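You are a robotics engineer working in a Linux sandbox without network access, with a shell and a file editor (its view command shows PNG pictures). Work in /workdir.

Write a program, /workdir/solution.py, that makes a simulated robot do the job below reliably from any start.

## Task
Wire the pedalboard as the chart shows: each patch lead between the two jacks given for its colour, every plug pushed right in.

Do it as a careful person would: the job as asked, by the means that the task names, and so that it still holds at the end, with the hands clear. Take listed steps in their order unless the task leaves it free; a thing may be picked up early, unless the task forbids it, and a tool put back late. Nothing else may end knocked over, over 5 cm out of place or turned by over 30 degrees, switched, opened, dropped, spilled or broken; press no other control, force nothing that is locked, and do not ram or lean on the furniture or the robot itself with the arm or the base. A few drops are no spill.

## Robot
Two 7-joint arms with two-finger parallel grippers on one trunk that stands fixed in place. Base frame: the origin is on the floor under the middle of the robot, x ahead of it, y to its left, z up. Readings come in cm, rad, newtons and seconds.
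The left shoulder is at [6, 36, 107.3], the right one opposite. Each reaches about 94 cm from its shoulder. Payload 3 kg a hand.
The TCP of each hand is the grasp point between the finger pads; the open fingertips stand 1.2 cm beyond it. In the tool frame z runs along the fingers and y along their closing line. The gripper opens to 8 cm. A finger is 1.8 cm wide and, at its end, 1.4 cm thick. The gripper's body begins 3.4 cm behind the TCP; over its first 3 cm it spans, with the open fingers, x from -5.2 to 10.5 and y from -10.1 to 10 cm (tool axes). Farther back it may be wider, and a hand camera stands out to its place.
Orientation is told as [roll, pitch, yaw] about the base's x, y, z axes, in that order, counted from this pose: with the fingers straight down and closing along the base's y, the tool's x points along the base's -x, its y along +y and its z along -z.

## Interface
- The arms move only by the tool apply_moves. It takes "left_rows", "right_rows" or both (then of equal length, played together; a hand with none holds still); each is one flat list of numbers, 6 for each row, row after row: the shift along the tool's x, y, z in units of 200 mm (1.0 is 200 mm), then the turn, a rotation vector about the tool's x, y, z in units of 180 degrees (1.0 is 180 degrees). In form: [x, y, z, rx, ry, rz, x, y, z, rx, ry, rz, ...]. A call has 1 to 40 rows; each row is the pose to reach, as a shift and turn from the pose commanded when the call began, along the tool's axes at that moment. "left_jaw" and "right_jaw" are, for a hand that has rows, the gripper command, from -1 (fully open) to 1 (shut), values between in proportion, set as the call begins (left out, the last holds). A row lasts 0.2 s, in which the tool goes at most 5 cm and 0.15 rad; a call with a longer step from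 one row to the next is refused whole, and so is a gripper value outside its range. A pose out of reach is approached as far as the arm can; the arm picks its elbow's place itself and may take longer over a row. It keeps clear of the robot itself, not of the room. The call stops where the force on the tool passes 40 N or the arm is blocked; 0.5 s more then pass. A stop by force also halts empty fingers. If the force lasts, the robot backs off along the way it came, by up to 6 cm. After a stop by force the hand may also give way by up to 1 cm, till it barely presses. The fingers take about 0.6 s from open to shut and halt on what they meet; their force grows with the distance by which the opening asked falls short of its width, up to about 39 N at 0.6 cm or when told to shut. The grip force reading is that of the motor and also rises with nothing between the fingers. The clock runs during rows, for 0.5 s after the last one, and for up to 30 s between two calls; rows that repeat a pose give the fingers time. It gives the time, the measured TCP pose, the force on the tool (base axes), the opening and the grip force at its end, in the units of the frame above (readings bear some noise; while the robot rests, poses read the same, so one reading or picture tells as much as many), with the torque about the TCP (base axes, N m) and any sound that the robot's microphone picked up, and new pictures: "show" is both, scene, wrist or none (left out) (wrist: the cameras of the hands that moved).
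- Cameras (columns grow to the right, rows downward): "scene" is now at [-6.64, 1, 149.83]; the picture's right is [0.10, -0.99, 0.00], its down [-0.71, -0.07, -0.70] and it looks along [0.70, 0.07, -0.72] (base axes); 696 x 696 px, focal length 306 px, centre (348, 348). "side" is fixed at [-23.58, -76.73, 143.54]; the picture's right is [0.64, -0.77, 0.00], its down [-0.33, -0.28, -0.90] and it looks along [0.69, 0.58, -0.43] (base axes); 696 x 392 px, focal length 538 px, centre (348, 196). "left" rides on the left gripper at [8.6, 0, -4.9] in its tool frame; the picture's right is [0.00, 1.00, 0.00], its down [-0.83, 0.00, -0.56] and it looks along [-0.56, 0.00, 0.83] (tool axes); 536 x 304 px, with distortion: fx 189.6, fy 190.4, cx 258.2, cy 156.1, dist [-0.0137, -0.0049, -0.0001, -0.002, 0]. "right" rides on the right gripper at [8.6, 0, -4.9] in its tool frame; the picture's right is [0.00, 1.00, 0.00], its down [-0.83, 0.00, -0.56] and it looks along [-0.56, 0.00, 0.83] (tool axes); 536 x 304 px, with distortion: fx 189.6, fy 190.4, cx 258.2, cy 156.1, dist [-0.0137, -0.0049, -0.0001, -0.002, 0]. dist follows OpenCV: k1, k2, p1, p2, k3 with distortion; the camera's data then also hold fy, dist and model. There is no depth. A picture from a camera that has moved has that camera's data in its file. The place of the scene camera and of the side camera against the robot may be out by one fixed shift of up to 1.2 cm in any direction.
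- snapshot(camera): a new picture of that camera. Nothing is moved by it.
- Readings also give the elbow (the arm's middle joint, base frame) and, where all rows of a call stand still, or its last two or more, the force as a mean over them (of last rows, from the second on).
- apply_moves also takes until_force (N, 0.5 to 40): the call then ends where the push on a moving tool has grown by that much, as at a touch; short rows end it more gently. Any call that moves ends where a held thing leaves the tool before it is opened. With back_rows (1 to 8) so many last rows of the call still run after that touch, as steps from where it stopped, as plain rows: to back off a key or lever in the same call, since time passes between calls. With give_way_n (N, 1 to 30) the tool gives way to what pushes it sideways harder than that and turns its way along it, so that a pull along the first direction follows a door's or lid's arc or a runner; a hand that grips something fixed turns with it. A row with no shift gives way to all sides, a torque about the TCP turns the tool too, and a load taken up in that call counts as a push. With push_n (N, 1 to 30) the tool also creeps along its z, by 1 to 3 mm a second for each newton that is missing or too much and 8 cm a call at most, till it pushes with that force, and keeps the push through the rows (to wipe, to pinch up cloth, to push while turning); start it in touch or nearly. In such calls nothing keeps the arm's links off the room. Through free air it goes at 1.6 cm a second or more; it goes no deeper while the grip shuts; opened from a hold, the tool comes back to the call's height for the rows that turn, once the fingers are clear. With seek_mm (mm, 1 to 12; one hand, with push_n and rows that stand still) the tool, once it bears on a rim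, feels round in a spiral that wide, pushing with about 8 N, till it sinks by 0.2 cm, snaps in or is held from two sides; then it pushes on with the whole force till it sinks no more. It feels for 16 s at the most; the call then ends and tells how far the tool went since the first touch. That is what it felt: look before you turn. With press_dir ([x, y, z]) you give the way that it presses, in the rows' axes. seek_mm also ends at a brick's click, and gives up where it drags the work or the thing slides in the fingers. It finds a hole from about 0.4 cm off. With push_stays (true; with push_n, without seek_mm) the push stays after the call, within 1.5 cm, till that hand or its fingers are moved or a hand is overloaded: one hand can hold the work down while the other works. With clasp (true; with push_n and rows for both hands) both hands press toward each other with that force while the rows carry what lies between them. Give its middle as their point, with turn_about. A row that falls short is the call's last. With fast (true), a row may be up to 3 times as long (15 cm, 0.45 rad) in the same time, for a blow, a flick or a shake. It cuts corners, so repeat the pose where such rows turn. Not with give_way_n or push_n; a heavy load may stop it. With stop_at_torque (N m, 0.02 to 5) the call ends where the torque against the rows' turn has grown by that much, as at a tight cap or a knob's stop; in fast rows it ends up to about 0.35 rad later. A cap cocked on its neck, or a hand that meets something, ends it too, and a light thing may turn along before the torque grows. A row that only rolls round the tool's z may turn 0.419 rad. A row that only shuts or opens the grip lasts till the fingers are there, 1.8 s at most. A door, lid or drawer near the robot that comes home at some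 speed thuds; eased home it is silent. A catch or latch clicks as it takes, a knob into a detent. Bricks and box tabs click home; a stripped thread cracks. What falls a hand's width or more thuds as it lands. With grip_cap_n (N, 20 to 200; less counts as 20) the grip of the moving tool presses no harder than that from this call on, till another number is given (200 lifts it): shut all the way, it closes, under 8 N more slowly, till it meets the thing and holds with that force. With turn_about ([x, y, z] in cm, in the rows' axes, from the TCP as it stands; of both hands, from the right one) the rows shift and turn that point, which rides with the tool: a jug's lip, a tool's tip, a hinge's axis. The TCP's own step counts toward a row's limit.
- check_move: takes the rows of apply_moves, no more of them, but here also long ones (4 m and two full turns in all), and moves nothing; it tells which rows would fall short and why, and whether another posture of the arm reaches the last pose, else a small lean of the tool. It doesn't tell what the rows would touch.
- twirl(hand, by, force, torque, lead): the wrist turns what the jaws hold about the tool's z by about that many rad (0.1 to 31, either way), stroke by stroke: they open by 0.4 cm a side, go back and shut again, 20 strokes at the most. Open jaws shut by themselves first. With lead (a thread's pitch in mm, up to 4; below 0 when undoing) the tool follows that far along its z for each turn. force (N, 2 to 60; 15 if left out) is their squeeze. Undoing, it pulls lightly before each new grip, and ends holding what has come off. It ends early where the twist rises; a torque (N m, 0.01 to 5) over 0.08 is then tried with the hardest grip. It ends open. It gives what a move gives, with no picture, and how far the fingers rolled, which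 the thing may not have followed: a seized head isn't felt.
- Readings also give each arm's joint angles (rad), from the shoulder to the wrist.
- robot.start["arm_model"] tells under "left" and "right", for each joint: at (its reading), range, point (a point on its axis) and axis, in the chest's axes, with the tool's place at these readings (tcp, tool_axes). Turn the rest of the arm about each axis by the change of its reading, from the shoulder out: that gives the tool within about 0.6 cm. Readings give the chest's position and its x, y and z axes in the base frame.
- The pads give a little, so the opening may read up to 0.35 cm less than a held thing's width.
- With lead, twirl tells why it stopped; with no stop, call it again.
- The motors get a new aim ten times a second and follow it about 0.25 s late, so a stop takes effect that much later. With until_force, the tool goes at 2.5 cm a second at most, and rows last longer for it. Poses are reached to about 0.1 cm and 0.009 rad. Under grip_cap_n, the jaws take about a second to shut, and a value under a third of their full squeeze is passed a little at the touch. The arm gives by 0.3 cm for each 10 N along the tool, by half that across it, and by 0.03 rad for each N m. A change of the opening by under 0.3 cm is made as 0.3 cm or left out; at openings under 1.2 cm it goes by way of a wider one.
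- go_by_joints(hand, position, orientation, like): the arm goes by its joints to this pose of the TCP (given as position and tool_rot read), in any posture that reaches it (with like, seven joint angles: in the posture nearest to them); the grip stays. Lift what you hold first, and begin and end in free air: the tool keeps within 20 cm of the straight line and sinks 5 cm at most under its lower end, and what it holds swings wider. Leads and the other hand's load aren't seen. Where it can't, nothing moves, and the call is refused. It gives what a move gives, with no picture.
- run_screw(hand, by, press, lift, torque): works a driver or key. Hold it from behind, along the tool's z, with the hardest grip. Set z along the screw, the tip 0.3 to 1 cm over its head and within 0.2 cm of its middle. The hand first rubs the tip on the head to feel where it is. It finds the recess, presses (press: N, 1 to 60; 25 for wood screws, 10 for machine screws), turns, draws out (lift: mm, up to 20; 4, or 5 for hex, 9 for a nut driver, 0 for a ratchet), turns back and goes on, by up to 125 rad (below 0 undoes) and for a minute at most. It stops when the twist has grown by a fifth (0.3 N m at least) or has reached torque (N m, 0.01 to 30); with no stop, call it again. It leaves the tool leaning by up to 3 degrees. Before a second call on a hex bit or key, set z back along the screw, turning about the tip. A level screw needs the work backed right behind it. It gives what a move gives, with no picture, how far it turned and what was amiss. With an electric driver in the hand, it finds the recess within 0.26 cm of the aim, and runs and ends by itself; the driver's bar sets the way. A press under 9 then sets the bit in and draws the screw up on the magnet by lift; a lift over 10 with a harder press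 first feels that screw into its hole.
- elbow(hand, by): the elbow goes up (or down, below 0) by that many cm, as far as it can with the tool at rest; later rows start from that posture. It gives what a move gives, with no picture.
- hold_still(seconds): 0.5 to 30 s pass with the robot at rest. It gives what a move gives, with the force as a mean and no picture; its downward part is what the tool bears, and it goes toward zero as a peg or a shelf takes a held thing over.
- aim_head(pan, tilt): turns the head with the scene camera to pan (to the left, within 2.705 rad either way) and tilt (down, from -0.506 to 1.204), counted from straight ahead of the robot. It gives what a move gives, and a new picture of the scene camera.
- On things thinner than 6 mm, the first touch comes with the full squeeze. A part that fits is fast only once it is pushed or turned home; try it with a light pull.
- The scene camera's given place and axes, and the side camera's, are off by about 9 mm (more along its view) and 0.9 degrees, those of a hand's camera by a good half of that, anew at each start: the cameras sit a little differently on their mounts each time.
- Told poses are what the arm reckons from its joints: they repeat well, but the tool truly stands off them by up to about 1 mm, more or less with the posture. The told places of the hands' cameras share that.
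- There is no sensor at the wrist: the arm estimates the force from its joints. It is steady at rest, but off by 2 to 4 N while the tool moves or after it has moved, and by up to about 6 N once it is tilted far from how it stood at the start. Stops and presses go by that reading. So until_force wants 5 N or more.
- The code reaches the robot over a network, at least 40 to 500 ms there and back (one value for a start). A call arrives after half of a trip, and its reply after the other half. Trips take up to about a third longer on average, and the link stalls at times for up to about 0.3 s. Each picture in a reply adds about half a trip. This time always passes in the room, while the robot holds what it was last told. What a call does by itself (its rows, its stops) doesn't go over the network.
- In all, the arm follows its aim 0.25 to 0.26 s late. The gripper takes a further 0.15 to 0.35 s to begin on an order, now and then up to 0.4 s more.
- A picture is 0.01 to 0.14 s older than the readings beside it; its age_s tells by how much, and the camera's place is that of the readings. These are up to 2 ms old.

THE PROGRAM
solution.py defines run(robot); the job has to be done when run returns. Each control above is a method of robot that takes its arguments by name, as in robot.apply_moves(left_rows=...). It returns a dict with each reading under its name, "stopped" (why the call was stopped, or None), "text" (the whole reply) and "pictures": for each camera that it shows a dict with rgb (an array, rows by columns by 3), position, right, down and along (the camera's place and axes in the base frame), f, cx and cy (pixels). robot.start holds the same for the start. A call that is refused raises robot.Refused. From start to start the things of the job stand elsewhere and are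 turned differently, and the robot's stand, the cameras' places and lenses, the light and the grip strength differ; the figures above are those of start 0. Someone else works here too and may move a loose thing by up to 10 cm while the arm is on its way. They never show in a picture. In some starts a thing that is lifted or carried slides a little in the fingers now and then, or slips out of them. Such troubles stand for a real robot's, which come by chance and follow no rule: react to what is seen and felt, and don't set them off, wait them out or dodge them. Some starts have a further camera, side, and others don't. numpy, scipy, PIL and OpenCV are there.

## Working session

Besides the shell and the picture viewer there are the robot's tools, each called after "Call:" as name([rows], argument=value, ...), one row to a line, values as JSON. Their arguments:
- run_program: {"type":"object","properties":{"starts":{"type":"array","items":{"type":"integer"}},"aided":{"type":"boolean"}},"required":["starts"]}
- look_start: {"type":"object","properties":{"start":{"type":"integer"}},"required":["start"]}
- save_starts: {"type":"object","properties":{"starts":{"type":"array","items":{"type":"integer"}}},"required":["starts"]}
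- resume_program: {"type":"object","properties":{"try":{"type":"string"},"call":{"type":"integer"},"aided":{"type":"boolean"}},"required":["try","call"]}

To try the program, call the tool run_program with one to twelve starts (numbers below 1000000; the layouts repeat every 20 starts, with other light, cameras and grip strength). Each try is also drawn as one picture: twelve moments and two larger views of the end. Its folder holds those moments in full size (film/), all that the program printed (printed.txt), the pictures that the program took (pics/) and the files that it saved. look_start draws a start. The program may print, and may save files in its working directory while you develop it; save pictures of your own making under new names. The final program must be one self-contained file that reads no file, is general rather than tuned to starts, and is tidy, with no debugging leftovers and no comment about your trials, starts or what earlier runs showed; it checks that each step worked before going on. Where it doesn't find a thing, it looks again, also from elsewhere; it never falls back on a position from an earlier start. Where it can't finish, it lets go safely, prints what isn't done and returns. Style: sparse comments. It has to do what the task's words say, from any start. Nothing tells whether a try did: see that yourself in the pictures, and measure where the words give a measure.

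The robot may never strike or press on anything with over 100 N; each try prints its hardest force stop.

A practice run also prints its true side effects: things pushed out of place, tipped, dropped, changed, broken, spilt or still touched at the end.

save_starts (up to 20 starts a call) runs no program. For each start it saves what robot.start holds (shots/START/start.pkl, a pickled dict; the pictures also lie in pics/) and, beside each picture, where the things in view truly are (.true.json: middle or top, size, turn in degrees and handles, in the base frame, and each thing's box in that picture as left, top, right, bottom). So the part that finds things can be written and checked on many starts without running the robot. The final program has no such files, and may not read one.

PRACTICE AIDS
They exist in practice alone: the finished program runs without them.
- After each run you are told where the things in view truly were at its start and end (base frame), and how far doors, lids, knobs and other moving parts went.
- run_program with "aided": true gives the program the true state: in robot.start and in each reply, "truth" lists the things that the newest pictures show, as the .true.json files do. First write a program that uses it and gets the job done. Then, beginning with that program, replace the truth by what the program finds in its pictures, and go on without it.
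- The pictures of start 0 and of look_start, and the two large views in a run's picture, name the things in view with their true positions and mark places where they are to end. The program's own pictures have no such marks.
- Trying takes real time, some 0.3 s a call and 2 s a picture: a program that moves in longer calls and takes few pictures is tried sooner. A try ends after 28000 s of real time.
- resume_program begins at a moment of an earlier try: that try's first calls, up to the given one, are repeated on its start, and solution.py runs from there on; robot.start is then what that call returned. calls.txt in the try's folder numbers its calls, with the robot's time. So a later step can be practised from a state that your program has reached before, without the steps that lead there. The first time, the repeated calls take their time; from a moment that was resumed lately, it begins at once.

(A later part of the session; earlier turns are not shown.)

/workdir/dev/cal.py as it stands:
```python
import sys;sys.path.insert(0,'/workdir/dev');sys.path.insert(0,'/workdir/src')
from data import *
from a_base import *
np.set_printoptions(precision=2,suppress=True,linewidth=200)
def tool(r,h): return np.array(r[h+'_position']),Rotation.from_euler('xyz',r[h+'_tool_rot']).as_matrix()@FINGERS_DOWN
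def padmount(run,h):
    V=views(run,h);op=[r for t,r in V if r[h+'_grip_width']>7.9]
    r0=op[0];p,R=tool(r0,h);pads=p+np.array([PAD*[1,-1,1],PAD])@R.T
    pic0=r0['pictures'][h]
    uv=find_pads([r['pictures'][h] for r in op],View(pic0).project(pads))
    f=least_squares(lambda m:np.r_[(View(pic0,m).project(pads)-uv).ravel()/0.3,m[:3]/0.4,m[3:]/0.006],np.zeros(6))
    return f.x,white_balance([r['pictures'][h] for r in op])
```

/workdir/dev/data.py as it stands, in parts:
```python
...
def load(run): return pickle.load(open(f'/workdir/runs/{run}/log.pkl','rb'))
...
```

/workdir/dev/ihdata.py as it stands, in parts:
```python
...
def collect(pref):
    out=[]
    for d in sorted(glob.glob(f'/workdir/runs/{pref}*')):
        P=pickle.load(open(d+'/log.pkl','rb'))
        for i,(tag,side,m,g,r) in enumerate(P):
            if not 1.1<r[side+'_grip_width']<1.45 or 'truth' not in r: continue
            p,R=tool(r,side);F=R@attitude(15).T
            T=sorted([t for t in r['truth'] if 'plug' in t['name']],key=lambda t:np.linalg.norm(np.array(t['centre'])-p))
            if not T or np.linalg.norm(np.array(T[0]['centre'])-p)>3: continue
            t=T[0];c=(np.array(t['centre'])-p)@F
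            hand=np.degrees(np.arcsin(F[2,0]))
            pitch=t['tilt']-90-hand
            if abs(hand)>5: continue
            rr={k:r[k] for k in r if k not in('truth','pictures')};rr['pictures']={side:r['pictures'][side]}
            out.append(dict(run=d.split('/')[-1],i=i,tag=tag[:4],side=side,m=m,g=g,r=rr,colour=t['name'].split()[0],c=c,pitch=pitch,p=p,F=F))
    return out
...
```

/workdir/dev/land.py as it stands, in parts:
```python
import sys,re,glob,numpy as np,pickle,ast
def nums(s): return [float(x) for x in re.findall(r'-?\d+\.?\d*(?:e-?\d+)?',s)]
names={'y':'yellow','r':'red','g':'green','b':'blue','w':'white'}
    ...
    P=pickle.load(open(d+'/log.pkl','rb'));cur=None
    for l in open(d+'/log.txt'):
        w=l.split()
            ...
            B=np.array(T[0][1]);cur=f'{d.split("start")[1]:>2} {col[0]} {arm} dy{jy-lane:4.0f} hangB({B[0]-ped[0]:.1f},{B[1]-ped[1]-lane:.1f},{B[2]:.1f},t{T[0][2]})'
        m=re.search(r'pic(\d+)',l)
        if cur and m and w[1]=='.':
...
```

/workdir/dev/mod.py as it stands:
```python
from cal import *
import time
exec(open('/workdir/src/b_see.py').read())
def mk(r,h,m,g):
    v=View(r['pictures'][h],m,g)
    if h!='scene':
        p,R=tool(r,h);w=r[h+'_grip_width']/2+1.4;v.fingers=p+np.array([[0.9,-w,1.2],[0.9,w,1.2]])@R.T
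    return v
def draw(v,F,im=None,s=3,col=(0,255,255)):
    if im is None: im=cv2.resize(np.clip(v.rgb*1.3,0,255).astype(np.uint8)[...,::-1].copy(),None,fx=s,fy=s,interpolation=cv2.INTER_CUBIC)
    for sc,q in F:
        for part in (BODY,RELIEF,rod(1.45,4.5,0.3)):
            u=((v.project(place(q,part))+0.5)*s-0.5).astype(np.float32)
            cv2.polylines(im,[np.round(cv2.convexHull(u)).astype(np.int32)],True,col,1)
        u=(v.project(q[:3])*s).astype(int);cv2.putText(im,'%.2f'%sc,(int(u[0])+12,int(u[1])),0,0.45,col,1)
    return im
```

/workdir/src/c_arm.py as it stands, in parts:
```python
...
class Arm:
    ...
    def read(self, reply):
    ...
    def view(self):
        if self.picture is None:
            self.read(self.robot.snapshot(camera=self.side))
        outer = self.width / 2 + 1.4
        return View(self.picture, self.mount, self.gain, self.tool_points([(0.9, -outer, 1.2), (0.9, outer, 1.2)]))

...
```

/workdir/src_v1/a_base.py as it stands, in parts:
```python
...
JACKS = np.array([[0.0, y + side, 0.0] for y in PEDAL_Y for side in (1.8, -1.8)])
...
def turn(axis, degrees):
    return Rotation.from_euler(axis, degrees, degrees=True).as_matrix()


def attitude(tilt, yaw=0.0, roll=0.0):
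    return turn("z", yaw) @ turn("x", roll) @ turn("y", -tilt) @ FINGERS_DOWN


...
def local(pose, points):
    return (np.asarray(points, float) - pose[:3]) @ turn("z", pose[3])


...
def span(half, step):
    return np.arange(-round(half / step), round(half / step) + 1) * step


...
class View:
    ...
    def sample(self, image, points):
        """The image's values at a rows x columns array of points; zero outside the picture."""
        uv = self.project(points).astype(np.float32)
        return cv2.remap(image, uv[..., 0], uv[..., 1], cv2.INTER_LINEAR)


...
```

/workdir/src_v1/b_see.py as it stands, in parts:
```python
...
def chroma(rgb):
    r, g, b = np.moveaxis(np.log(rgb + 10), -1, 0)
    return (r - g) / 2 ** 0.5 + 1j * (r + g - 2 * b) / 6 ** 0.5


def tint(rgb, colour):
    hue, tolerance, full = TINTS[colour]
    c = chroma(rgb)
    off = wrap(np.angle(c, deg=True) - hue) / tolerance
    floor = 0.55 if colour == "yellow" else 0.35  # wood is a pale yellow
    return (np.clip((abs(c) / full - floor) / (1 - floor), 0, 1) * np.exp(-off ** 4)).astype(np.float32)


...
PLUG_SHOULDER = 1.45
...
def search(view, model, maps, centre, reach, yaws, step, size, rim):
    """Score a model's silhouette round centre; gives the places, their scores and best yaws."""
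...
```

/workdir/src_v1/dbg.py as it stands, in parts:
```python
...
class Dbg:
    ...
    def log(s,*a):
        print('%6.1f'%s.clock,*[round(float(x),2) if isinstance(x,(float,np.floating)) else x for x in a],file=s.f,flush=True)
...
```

View /workdir/v/ih.png

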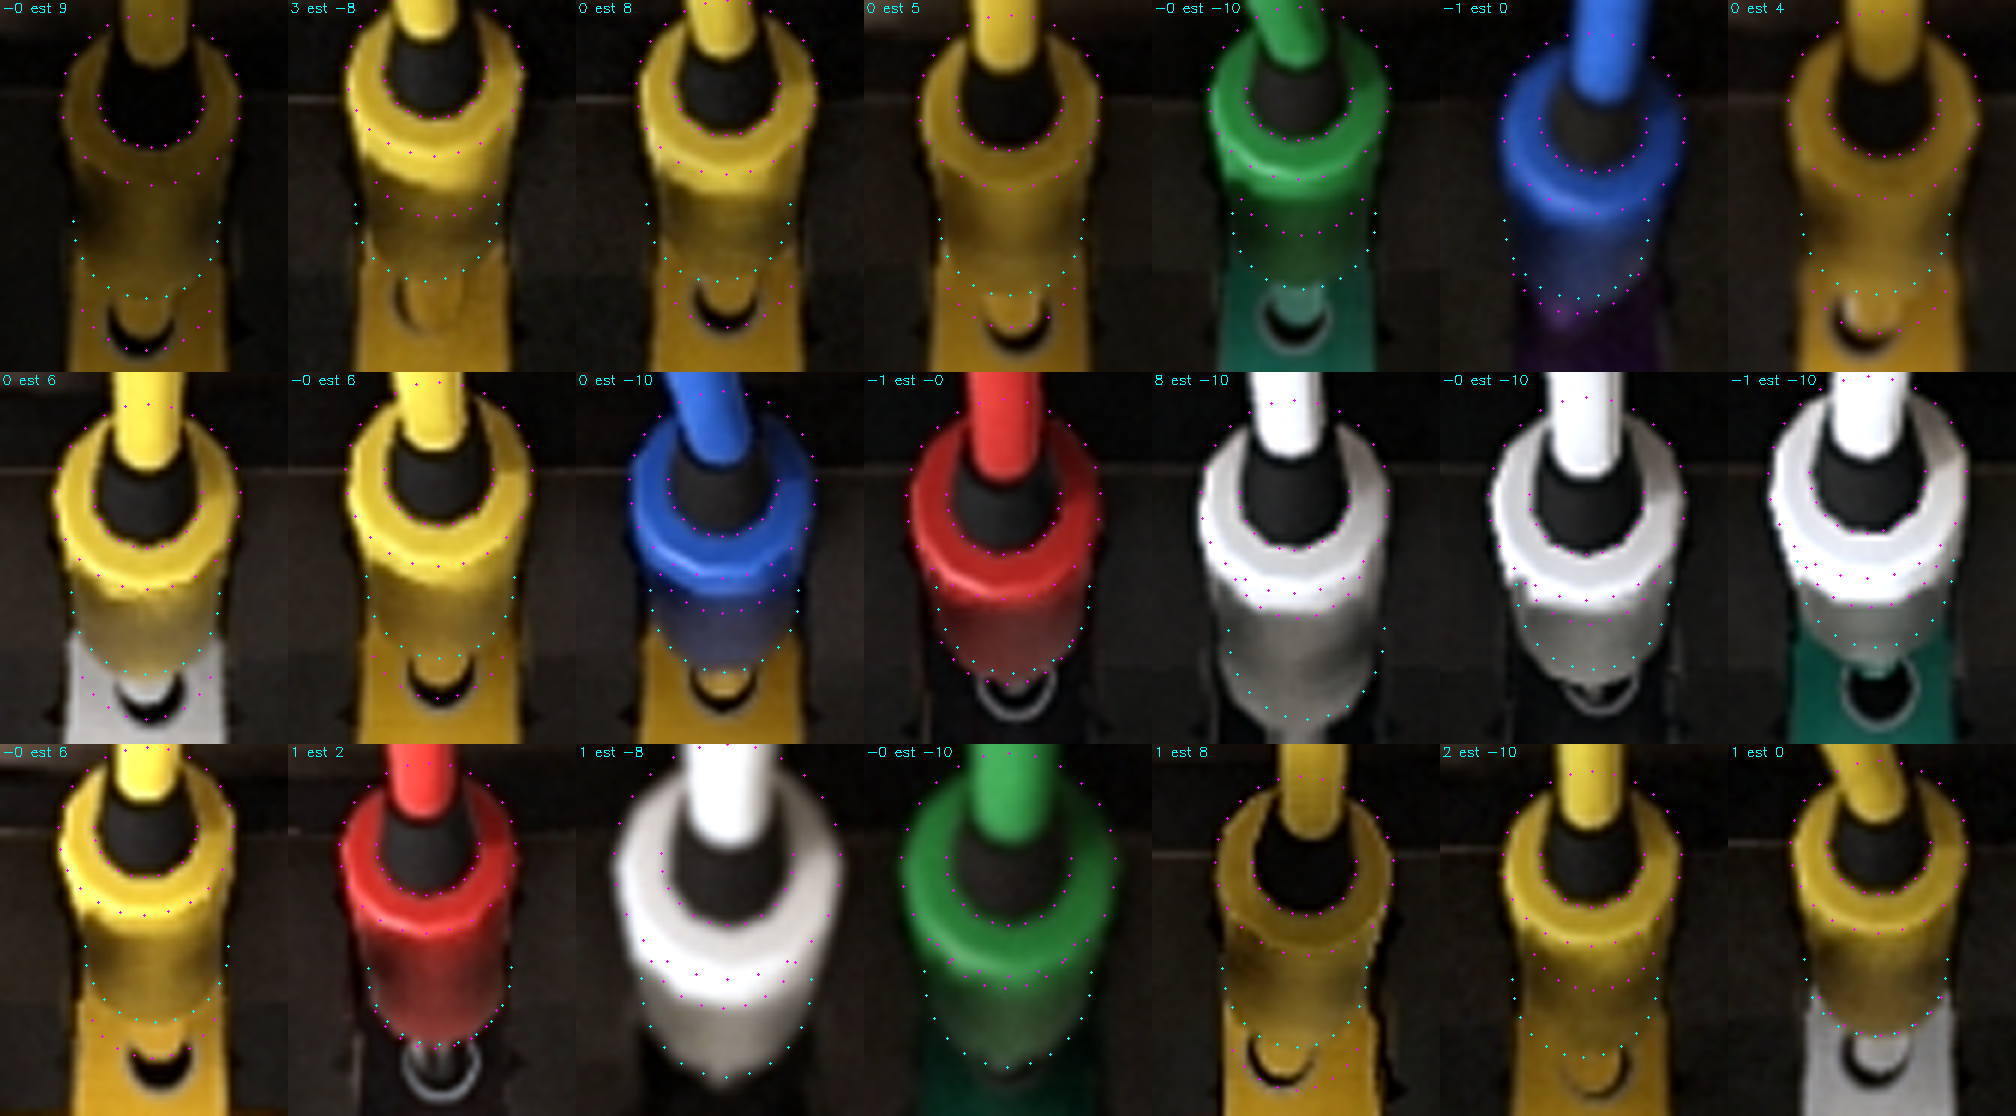

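```bash
cd /workdir/dev && cat > kin.py <<'E'
from mod import *
import pickle,time
S=pickle.load(open('/workdir/shots/0/start.pkl','rb'))
class K:
    def __init__(s,side):
        m=S['arm_model'][side];ch=np.array(S['chest axes']);c=np.array(S['chest position'])
        s.hinges=list(zip(c+m['point']@ch,m['axis']@ch));s.zero=np.array(m['at']);s.lim=np.array(m['range']).T
        s.tcp=c+m['tcp']@ch;s.ax=(m['tool_axes']@ch).T;s.shoulder=s.hinges[0][0]
        J=np.array(m['point']);s.length=np.linalg.norm(J[3]-J[1])+np.linalg.norm(J[4]-J[3]);w=np.array(m['tool_axes'])@(J[5]-m['tcp']);s.wrist=np.hypot(w[0],w[1]),w[2]
    def chain(s,q):
        p,a=s.tcp,s.ax
        for (pt,ax),an in zip(s.hinges[::-1],(q-s.zero)[::-1]):
            r=cv2.Rodrigues(ax*an)[0];p,a=pt+r@(p-pt),r@a
        return p,a
    def spare(s,position,axes):
        aside,behind=s.wrist;d=(position-s.shoulder)@axes+(0,0,behind);return s.length-np.hypot(np.hypot(d[0],d[1])-aside,d[2])
    def posture(s,position,axes):
        aim=position-20*axes[:,2]-s.shoulder;sense=s.hinges[0][1][2]
        b=np.arctan2(aim[1],aim[0]);yaw=np.arctan2(-axes[0,1],axes[1,1])
        low,high=s.lim[0]+0.1,s.lim[1]-0.1
        def f(q):
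            p,a=s.chain(q);return np.r_[p-position,30*(a-axes).ravel(),0.2*q[2],0.1*q[4]]
        r=least_squares(f,np.clip([sense*b,0.3,0,2.1,0,0.7,sense*(b-yaw)],low,high),bounds=(low,high),ftol=1e-3,max_nfev=60)
        return r.x,np.abs(r.fun[:12]).max(),r.nfev
if __name__=='__main__':
    np.set_printoptions(precision=2,suppress=True,linewidth=200)
    L,R=K('left'),K('right');print(R.hinges[0],R.lim[:,6])
    def show(k,p,t,y=0):
        t0=time.time();p=np.array(p,float);q,e,n=k.posture(p,attitude(t,y));print(p,t,y,q,'err %.3f n %d spare %.1f %.0fms'%(e,n,k.spare(p,attitude(t,y)),1e3*(time.time()-t0)));return q
    show(L,(82.4,5.2,77.4),15);show(L,(82.4,8.6,77.4),15);show(R,(82.4,5.2,77.4),15);show(R,(82.4,1.4,77.4),15);show(L,(55,10,81),15,90);show(R,(55,-10,81),15,-90);show(L,(45,36,77.4),15,-50)
    for dx in (-10,0,10):
      for y in (38,20,0):
        for x,h,t in ((67,43,45),(60,34,32),(56,26,22)): show(L,(x+dx,y,76.6+h),t)
    rng=np.random.default_rng(0);worst=[]
    P=[]
    while len(P)<60:
        p=np.array([rng.uniform(45,80),rng.uniform(-20,58),90]);a=attitude(rng.choice([0,15]),rng.choice([0,0,0,-50,40]))
        if L.spare(p,a)>2: P.append((p,L.posture(p,a)[0]))
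    P.append((np.array([42,48,108.]),L.posture(np.array([42,48,108.]),attitude(0))[0]))
    for (p,q),(p2,q2) in itertools.combinations(P,2):
        path=np.array([L.chain(q+(q2-q)*t)[0] for t in (.25,.5,.75)]);worst.append((90-path[:,2].min(),path[:,0].max()-max(p[0],p2[0]),np.linalg.norm(p-p2)))
    W=np.array(worst);print('sag',np.percentile(W[:,0],[50,90,99,100]),'bulge',np.percentile(W[:,1],[50,90,99,100]))
E
python3 kin.py
```

```text
(array([  5.98, -36.  , 107.31]), array([0., 0., 1.])) [-3.65  2.08]
[82.4  5.2 77.4] 15 0 [ 0.42  1.23 -0.03  0.94 -0.11  0.73  0.48] err 0.000 n 15 spare 2.0 22ms
[82.4  8.6 77.4] 15 0 [ 0.38  1.16 -0.03  1.07 -0.1   0.67  0.44] err 0.000 n 14 spare 3.3 13ms
[82.4  5.2 77.4] 15 0 [ 0.55  1.48 -0.12  0.47 -0.02  0.95  0.56] err 1.951 n 12 spare -2.6 8ms
[82.4  1.4 77.4] 15 0 [ 0.51  1.48 -0.11  0.47 -0.02  0.96  0.52] err 0.607 n 15 spare -0.8 11ms
[55. 10. 81.] 15 90 [ 1.21  0.64 -0.67  2.09  0.25  0.7   1.98] err 0.001 n 7 spare 22.2 6ms
[ 55. -10.  81.] 15 -90 [ 1.21  0.64 -0.66  2.08  0.25  0.7   1.98] err 0.001 n 7 spare 22.2 7ms
[45.  36.  77.4] 15 -50 [ 0.04  0.32  0.08  2.61  1.48  0.15 -2.22] err 0.001 n 17 spare 42.7 13ms
[ 57.   38.  119.6] 45 0 [-0.02 -0.49 -0.02  2.55  0.06  0.29 -0.09] err 0.000 n 13 spare 35.3 11ms
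[ 50.   38.  110.6] 32 0 [-0.03 -0.59 -0.01  2.76  0.04  0.42 -0.08] err 0.000 n 10 spare 41.6 10ms
[ 46.   38.  102.6] 22 0 [-0.04 -0.56 -0.01  2.87  0.03  0.44 -0.08] err 0.000 n 9 spare 45.3 8ms
[ 57.   20.  119.6] 45 0 [ 0.19 -0.4   0.1   2.44 -0.49  0.38  0.69] err 0.000 n 18 spare 32.6 17ms
[ 50.   20.  110.6] 32 0 [ 0.29 -0.48  0.08  2.65 -0.34  0.47  0.64] err 0.000 n 16 spare 38.5 16ms
[ 46.   20.  102.6] 22 0 [ 0.34 -0.43  0.06  2.76 -0.27  0.47  0.62] err 0.000 n 11 spare 41.9 9ms
[ 57.    0.  119.6] 45 0 [ 0.66 -0.09  0.02  2.06 -0.8   0.67  1.2 ] err 0.000 n 11 spare 22.8 11ms
[ 50.    0.  110.6] 32 0 [ 0.72 -0.13  0.03  2.26 -0.61  0.68  1.16] err 0.000 n 12 spare 27.6 9ms
[ 46.    0.  102.6] 22 0 [ 0.76 -0.08  0.01  2.37 -0.46  0.62  1.12] err 0.000 n 11 spare 30.3 8ms
[ 67.   38.  119.6] 45 0 [-0.02 -0.17 -0.01  2.26  0.07  0.27 -0.09] err 0.000 n 12 spare 26.7 9ms
[ 60.   38.  110.6] 32 0 [-0.03 -0.26 -0.01  2.47  0.05  0.37 -0.08] err 0.000 n 9 spare 32.8 7ms
[ 56.   38.  102.6] 22 0 [-0.04 -0.22 -0.    2.58  0.04  0.4  -0.07] err 0.000 n 8 spare 36.0 7ms
[ 67.   20.  119.6] 45 0 [ 0.22 -0.11  0.03  2.15 -0.5   0.37  0.65] err 0.000 n 12 spare 24.5 9ms
[ 60.   20.  110.6] 32 0 [ 0.26 -0.18  0.03  2.37 -0.36  0.44  0.58] err 0.000 n 12 spare 30.3 9ms
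[ 56.   20.  102.6] 22 0 [ 0.3  -0.14  0.02  2.48 -0.27  0.45  0.53] err 0.000 n 11 spare 33.3 8ms
[ 67.    0.  119.6] 45 0 [ 0.62  0.15 -0.04  1.79 -0.71  0.63  1.04] err 0.000 n 12 spare 15.9 9ms
[ 60.    0.  110.6] 32 0 [ 0.65  0.09 -0.02  2.01 -0.54  0.64  1.01] err 0.000 n 12 spare 20.8 9ms
[ 56.    0.  102.6] 22 0 [ 0.67  0.13 -0.02  2.12 -0.4   0.62  0.95] err 0.000 n 10 spare 23.4 8ms
[ 77.   38.  119.6] 45 0 [-0.03  0.12  0.    1.91  0.06  0.33 -0.07] err 0.000 n 11 spare 17.7 9ms
[ 70.   38.  110.6] 32 0 [-0.03  0.03  0.    2.14  0.04  0.41 -0.07] err 0.000 n 8 spare 23.5 7ms
[ 66.   38.  102.6] 22 0 [-0.04  0.06  0.    2.25  0.03  0.45 -0.06] err 0.000 n 7 spare 26.4 6ms
[ 77.   20.  119.6] 45 0 [ 0.26  0.18 -0.04  1.81 -0.39  0.41  0.52] err 0.000 n 11 spare 15.7 8ms
[ 70.   20.  110.6] 32 0 [ 0.26  0.09 -0.01  2.05 -0.29  0.47  0.48] err 0.000 n 8 spare 21.4 7ms
[ 66.   20.  102.6] 22 0 [ 0.28  0.12 -0.01  2.16 -0.21  0.5   0.43] err 0.000 n 8 spare 24.1 7ms
[ 77.    0.  119.6] 45 0 [ 0.57  0.43 -0.08  1.41 -0.54  0.66  0.84] err 0.000 n 20 spare 8.2 14ms
[ 70.    0.  110.6] 32 0 [ 0.6   0.34 -0.05  1.69 -0.43  0.67  0.83] err 0.000 n 16 spare 13.2 11ms
[ 66.    0.  102.6] 22 0 [ 0.6   0.36 -0.04  1.81 -0.31  0.67  0.78] err 0.000 n 11 spare 15.6 8ms
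sag [-0.07  0.15  0.3   0.53] bulge [-1.16  2.07  6.2   9.83]
```

```bash
cd /workdir/dev && cat > seat.py <<'E'
from mod import *
import pickle,glob,re
def nums(s): return [float(x) for x in re.findall(r'-?\d+\.?\d*(?:e-?\d+)?',s)]
def arc(view,image,origin,frame,centres,radius,angles):
    a=np.radians(angles)
    return view.sample(image,origin+(centres[:,None]+radius*np.c_[0*a,np.sin(a),np.cos(a)])@frame.T)
def seating(v,ped,k,colour):
    gaps=np.arange(-0.6,3.2,0.04);C=JACKS[k]-np.c_[2*PLUG_SHOULDER+gaps,0*gaps,0*gaps]
    F=turn('z',ped[3]);rgb=v.rgb
    ring,relief=(arc(v,rgb,ped[:3],F,C,r,span(60,10)) for r in (0.5,0.32))
    s=np.log((ring.max(-1)+10)/(relief.max(-1)+10)).mean(1)
    i=s.argmax();c=ring[i].mean(0)[None]
    return gaps[i],s[i],float(tint(c,colour)[0]) if colour!='white' else -float(abs(chroma(c))[0])
W={'red': [0, 4], 'yellow': [1, 2], 'green': [6, 9], 'blue': [3, 8], 'white': [5, 7]};COL={k:c for c in W for k in W[c]}
out=[]
for d in sorted(glob.glob('/workdir/runs/023*')):
    P=pickle.load(open(d+'/log.pkl','rb'));plugged=[];lines=open(d+'/log.txt').read().splitlines()
    for n,l in enumerate(lines):
        w=l.split()
        if w[1] in('survey','track'): ped=np.array(nums(l[l.index('['):l.index(']')]))
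        if w[1]=='IN': plugged.append(int(w[2]));last=int(w[2])
        m=re.search(r'pic(\d+)',l)
        if m and w[1]=='.' and w[2].startswith('face') and lines[n+1].split()[1]=='track':
            tag,side,mt,g,r=P[int(m.group(1))];v=mk(r,side,mt,g);l2=lines[n+1];pd=np.array(nums(l2[l2.index('['):l2.index(']')]))
            for k in plugged:
                off=local(pd,v.eye)[1]-JACKS[k][1]
                if abs(off)<11 and r[side+'_grip_width']>1.5: out.append((d[-2:],k,off,*seating(v,pd,k,COL[k])))
for lo,hi in((0,3),(3,7),(7,11)):
  for c in W:
    A=np.array([o[3:] for o in out if COL[o[1]]==c and lo<=abs(o[2])<hi])
    if len(A): print(lo,c,len(A),'gap',np.percentile(A[:,0],[0,10,50,90,100]).round(2),'s',np.percentile(A[:,1],[0,50]).round(2),'tint',np.percentile(A[:,2],[0,50]).round(2))
E
python3 seat.py
```

```text
0 yellow 8 gap [-0.04 -0.04  0.    0.09  0.12] s [0.86 1.23] tint [0.62 0.91]
0 green 7 gap [0.   0.   0.08 0.14 0.16] s [0.72 0.85] tint [0.98 1.  ]
0 blue 14 gap [-0.04 -0.04  0.08  0.19  0.2 ] s [0.66 0.8 ] tint [0.99 1.  ]
3 red 12 gap [-0.12 -0.08  0.    0.04  0.16] s [0.5 0.7] tint [1. 1.]
3 yellow 16 gap [-0.04 -0.04  0.02  0.12  0.16] s [0.72 1.12] tint [0.64 0.88]
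3 green 7 gap [-0.04  0.01  0.08  0.16  0.28] s [0.69 0.82] tint [0.97 0.99]
3 white 27 gap [-0.04 -0.04  0.08  0.14  0.24] s [0.94 1.38] tint [-0.08 -0.02]
7 red 6 gap [0.   0.   0.   0.12 0.2 ] s [0.68 0.72] tint [0.97 1.  ]
7 yellow 8 gap [-0.08 -0.08  0.    0.09  0.12] s [0.77 0.99] tint [0.55 0.83]
7 green 7 gap [-0.04 -0.02  0.04  0.12  0.12] s [0.69 0.79] tint [0.98 1.  ]
7 blue 14 gap [-0.04 -0.04  0.    0.12  0.16] s [0.52 0.77] tint [1. 1.]
7 white 9 gap [0.   0.   0.08 0.17 0.2 ] s [0.85 1.38] tint [-0.04 -0.03]
```

```bash
cd /workdir; ls; ls src dev | head -120; wc -l src/*.py; cat build.py
```

```text
__pycache__
build.py
dev
pics
runs
shots
solution.py
src
src_v1
start0
v
dev:
c1.py
c2.py
c3.py
c4.py
c5.py
cal.py
data.py
e1.py
e10.py
e11.py
e12.py
e13.py
e14.py
e15.py
e2.py
e3.py
e4.py
e5.py
e6.py
e7.py
e8.py
e9.py
facex.py
geo.py
ih.pkl
ih.py
ihdata.py
ihf.py
ihf2.py
ihv.py
ihv2.py
jq.py
kin.py
land.py
lg.py
lib0.py
lib1.py
mod.py
pc.py
prof.py
rr.npy
seat.py
sheet.py
sumry.py
t1.py
t2.py
tr.py

src:
a_base.py
b_see.py
c_arm.py
d_job.py
dbg.py
x1.py
x2.py
  137 src/a_base.py
  249 src/b_see.py
   88 src/c_arm.py
  559 src/d_job.py
   28 src/dbg.py
    9 src/x1.py
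   36 src/x2.py
 1106 total
import sys,re
final='final' in sys.argv
parts=['a_base','b_see']+([] if final else ['dbg'])+['c_arm','d_job']+[a for a in sys.argv[1:] if a!='final']
s=''.join(open(f'/workdir/src/{p}.py').read() for p in parts)
if final: s=''.join(l for l in s.splitlines(True) if not l.rstrip().endswith('#D'))
open('/workdir/solution.py','w').write(s)
compile(s,'solution.py','exec');print(len(s.splitlines()),'lines')
```

```bash
cd /workdir; cat src/a_base.py src/dbg.py src/c_arm.py
```

```text
"""Wire a pedalboard with patch leads as its chart shows. Lengths are in cm, angles in degrees."""
import itertools
from collections import namedtuple

import cv2
import numpy as np
from scipy.optimize import least_squares
from scipy.spatial.transform import Rotation

UP = np.array([0.0, 0.0, 1.0])
FINGERS_DOWN = np.diag([-1.0, 1.0, -1.0])
PAD = np.array([0.2, 4.38, 0.06])  # middle of an open finger's pad, tool axes

# The pedalboard's frame lies midway along the row of jacks, with x into the pedals.
PEDALS = ("white", "yellow", "black", "teal", "purple")
PEDAL_Y = 9.5 * np.arange(2, -3, -1)
JACKS = np.array([[0.0, y + side, 0.0] for y in PEDAL_Y for side in (1.8, -1.8)])
JACK_HEIGHT = 4.4


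def turn(axis, degrees):
    return Rotation.from_euler(axis, degrees, degrees=True).as_matrix()


def attitude(tilt, yaw=0.0, roll=0.0):
    return turn("z", yaw) @ turn("x", roll) @ turn("y", -tilt) @ FINGERS_DOWN


def place(pose, points):
    """Points of a frame that stands at pose (x, y, z, yaw), in base axes."""
    return np.asarray(points, float) @ turn("z", pose[3]).T + pose[:3]


def local(pose, points):
    return (np.asarray(points, float) - pose[:3]) @ turn("z", pose[3])


def grid(*axes):
    return np.stack(np.meshgrid(*axes, indexing="ij"), -1).reshape(-1, len(axes))


def span(half, step):
    return np.arange(-round(half / step), round(half / step) + 1) * step


def wrap(degrees):
    return (degrees + 180) % 360 - 180


class View:
    """A picture with its camera, corrected by the mount error (shift, rotation vector)."""

    def __init__(self, picture, mount=np.zeros(6), gain=np.ones(3), fingers=None):
        self.picture = picture
        self.gain = gain
        self.fingers = fingers
        axes = np.array([picture[k] for k in ("right", "down", "along")], float).T
        self.eye = np.array(picture["position"], float) + axes @ mount[:3]
        self.axes = axes @ Rotation.from_rotvec(mount[3:]).as_matrix()
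        self.focal = np.array([picture["f"], picture.get("fy", picture["f"])])
        self.centre = np.array([picture["cx"], picture["cy"]])
        self.dist = np.array(picture.get("dist", np.zeros(5)), float)

    @property
    def rgb(self):
        return (self.picture["rgb"] * self.gain).astype(np.float32)

    def distort(self, n):
        k1, k2, p1, p2, k3 = self.dist
        x, y = n[..., 0], n[..., 1]
        r = np.minimum(x * x + y * y, 3.5)
        g = 1 + r * (k1 + r * (k2 + r * k3))
        return np.stack([x * g + 2 * p1 * x * y + p2 * (r + 2 * x * x),
                         y * g + 2 * p2 * x * y + p1 * (r + 2 * y * y)], -1)

    def project(self, points):
        q = (np.asarray(points, float) - self.eye) @ self.axes
        n = np.clip(q[..., :2] / np.maximum(q[..., 2:], 1e-3), -4, 4)
        return self.distort(n) * self.focal + self.centre

    def ray(self, pixels):
        seen = (np.asarray(pixels, float) - self.centre) / self.focal
        n = seen
        for _ in range(12):
            n = n + seen - self.distort(n)
        d = np.concatenate([n, np.ones_like(n[..., :1])], -1) @ self.axes.T
        return d / np.linalg.norm(d, axis=-1, keepdims=True)

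    def on_level(self, pixels, z):
        d = self.ray(pixels)
        return self.eye + d * (z - self.eye[2]) / d[..., 2:]

    def shows(self, points, margin=3):
        uv = self.project(points)
        size = np.array(self.picture["rgb"].shape[1::-1])
        return np.all((uv > margin) & (uv < size - 1 - margin), -1)

    def clear_of_fingers(self, points):
        u, v = np.moveaxis(self.project(points), -1, 0)
        if self.fingers is None:
            return np.ones(u.shape, bool)
        (left, top), (right, _) = self.project(self.fingers)
        below = v - top + 4
        return (below < 0) | (u < left - 4 - 1.4 * below) | (u > right + 4 + 1.4 * below)

    def sample(self, image, points):
        """The image's values at a rows x columns array of points; zero outside the picture."""
        uv = self.project(points).astype(np.float32)
        return cv2.remap(image, uv[..., 0], uv[..., 1], cv2.INTER_LINEAR)


def find_pads(pictures, expected):
    """Pixels of the two finger pads: the dark blobs that stay put while the scenery changes."""
    bright = cv2.GaussianBlur(np.max([p["rgb"].max(2) for p in pictures], 0).astype(np.float32), (0, 0), 0.7)
    found = []
    for u, v in np.round(expected).astype(int):
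        left, top = u - 65, v - 60
        part = bright[top:top + 120, left:left + 130]
        pad = cv2.blur(part, (13, 21)).min()
        dark = (part < pad + 0.3 * (np.median(part) - pad)).astype(np.uint8)
        dark = cv2.morphologyEx(dark, cv2.MORPH_OPEN, np.ones((7, 7), np.uint8))
        _, _, stats, middles = cv2.connectedComponentsWithStats(dark)
        if len(stats) < 2:
            return None
        k = 1 + stats[1:, cv2.CC_STAT_AREA].argmax()
        if not 950 < stats[k, cv2.CC_STAT_AREA] < 2300:
            return None
        found.append(middles[k] + (left, top))
    return np.array(found)


def white_balance(pictures):
    """Channel gains that turn the bright, nearly colourless parts of the room grey."""
    rgb = np.concatenate([p["rgb"][::4, ::4].reshape(-1, 3) for p in pictures]).astype(float) + 1
    rgb = rgb[(rgb.min(1) > np.percentile(rgb.min(1), 60)) & (rgb.max(1) < 250)]
    grey = np.median(rgb / rgb.mean(1, keepdims=True), 0)
    return 1 / grey


import pickle, sys, time
class Dbg:
    def __init__(s):
        s.f=open('log.txt','w');s.items=[];s.clock=0;s.n=0
        np.set_printoptions(precision=2,suppress=True,linewidth=250)
    def log(s,*a):
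        print('%6.1f'%s.clock,*[round(float(x),2) if isinstance(x,(float,np.floating)) else x for x in a],file=s.f,flush=True)
    def reply(s,arm,r):
        s.clock=r.get('clock',s.clock);s.n+=1
        fr=sys._getframe(2);names=[]
        while fr and len(names)<8: names.append(fr.f_code.co_name);fr=fr.f_back
        tag='<'.join([n for n in names if n not in('play','move','read','cross','travel','look','wire','run','<module>','step')][:2])
        extra=''
        if arm.picture is not None:
            s.items.append((tag,arm.side,arm.mount.copy(),arm.gain.copy(),{k:v for k,v in r.items() if k not in('text','arm_model')}))
            extra='pic%d'%(len(s.items)-1)
            if arm.width<1.5 or arm.hold:
                T=[t for t in r.get('truth',[]) if 'plug' in t['name'] and np.linalg.norm(np.array(t['centre'])-arm.position)<4]
                for t in sorted(T,key=lambda t:np.linalg.norm(np.array(t['centre'])-arm.position))[:1]:
                    extra+=' inhand %s tilt %s'%((np.array(t['centre'])-arm.position)@arm.axes@attitude(15).T,t['tilt'])
        s.log('   .',tag,arm.side[0],arm.position,np.round(np.degrees(r[arm.side+'_tool_rot']),1),arm.force,arm.width,r.get('heard') or '',(arm.stopped or '')[:60],extra)
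    def scene(s,robot,tag):
        if 'truth' not in robot.start: return
        r=robot.snapshot(camera='scene');s.log(tag,[(t['name'][0],t['centre'],t['tilt']) for t in r['truth'] if 'plug' in t['name'] and t['centre'][2]>77.5 and abs(t['centre'][2]-80.3)>0.15])
    def save(s): pickle.dump(s.items,open('log.pkl','wb'))
DBG=Dbg()


class Trouble(Exception):
    """A step that did not work."""


class Arm:
    def __init__(self, robot, side):
        self.robot, self.side = robot, side
        self.mount, self.gain = np.zeros(6), np.ones(3)
        self.home = np.array([42.0, 52.0 if side == "left" else -52.0, 108.0])
        self.hold = None
        model = robot.start["arm_model"][side]
        joints = np.array(model["point"])
        self.shoulder = joints[0] + robot.start["chest position"]
        self.length = np.linalg.norm(joints[3] - joints[1]) + np.linalg.norm(joints[4] - joints[3])
        wrist = np.array(model["tool_axes"]) @ (joints[5] - model["tcp"])
        self.wrist = np.hypot(wrist[0], wrist[1]), wrist[2]
        self.picture = None
        self.read(robot.start)

    def read(self, reply):
        self.position = np.array(reply[self.side + "_position"])
        self.axes = Rotation.from_euler("xyz", reply[self.side + "_tool_rot"]).as_matrix() @ FINGERS_DOWN
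        self.force = np.array(reply[self.side + "_wrist_force"])
        self.width = reply[self.side + "_grip_width"]
        self.stopped = reply.get("stopped")
        self.snapped = "snap" in str(reply.get("heard"))
        self.picture = (reply.get("pictures") or {}).get(self.side)
        DBG.reply(self, reply)  #D

    def reaches(self, position, axes, spare=2.0):
        aside, behind = self.wrist
        d = (position - self.shoulder) @ axes + (0, 0, behind)
        return np.hypot(np.hypot(d[0], d[1]) - aside, d[2]) < self.length - spare

    def tool_points(self, points):
        return self.position + np.asarray(points) @ self.axes.T

    def view(self):
        if self.picture is None:
            self.read(self.robot.snapshot(camera=self.side))
        outer = self.width / 2 + 1.4
        return View(self.picture, self.mount, self.gain, self.tool_points([(0.9, -outer, 1.2), (0.9, outer, 1.2)]))

    def play(self, poses, opening=None, look=False, **options):
        """Run through poses, one a row. Rows add to the last command, so they also undo its error."""
        for first in range(0, len(poses), 40):
            rows = [np.r_[(p - self.position) @ self.axes / 20,
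                          Rotation.from_matrix(self.axes.T @ a).as_rotvec() / np.pi] for p, a in poses[first:first + 40]]
            call = {self.side + "_rows": np.ravel(rows).tolist(), **options}
            if opening is not None:
                call[self.side + "_jaw"] = 1 - opening / 4
            if look and first + 40 >= len(poses):
                call["show"] = "wrist"
            try:
                self.read(self.robot.apply_moves(**call))
            except self.robot.Refused as refusal:
                raise Trouble(f"a move of the {self.side} hand was refused ({refusal})") from refusal
            if self.stopped:
                break

    def move(self, *stations, step=4.4, rest=0, **options):
        """Go through (position, axes) stations, starting and ending gently; step is cm a row at most."""
        stations = [(self.position, self.axes), *stations]
        turns = [Rotation.from_matrix(a.T @ b).as_rotvec() for (_, a), (_, b) in zip(stations, stations[1:])]
        shifts = np.diff([p for p, _ in stations], axis=0)
        rows = np.maximum(np.linalg.norm(shifts, axis=1) / step, np.linalg.norm(turns, axis=1) / 0.14) + 1e-6
        marks = np.r_[0, np.cumsum(rows)]
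        ramp = min(3, int(marks[-1] / 2))
        pace = np.convolve(np.ones(int(np.ceil(marks[-1]))), np.ones(ramp + 1))
        poses = []
        for at in np.interp(np.cumsum(pace) / pace.sum() * marks[-1], marks, np.arange(len(marks))):
            k = min(int(at), len(turns) - 1)
            position, axes = stations[k]
            poses.append((position + (at - k) * shifts[k], axes @ Rotation.from_rotvec((at - k) * turns[k]).as_matrix()))
        self.play(poses + poses[-1:] * (rest + options.get("look", 0)), **options)

    def shift(self, by, **options):
        self.move((self.position + by, self.axes), **options)

    def grip(self, opening, **options):
        """Set the fingers, and give them time till they rest."""
        for _ in range(3):
            before = self.width
            self.play([(self.position, self.axes)] * 5, opening, **options)
            if abs(self.width - opening) < 0.35 or abs(self.width - before) < 0.05 or (opening == 0 and self.width < 1.45):
                return
```

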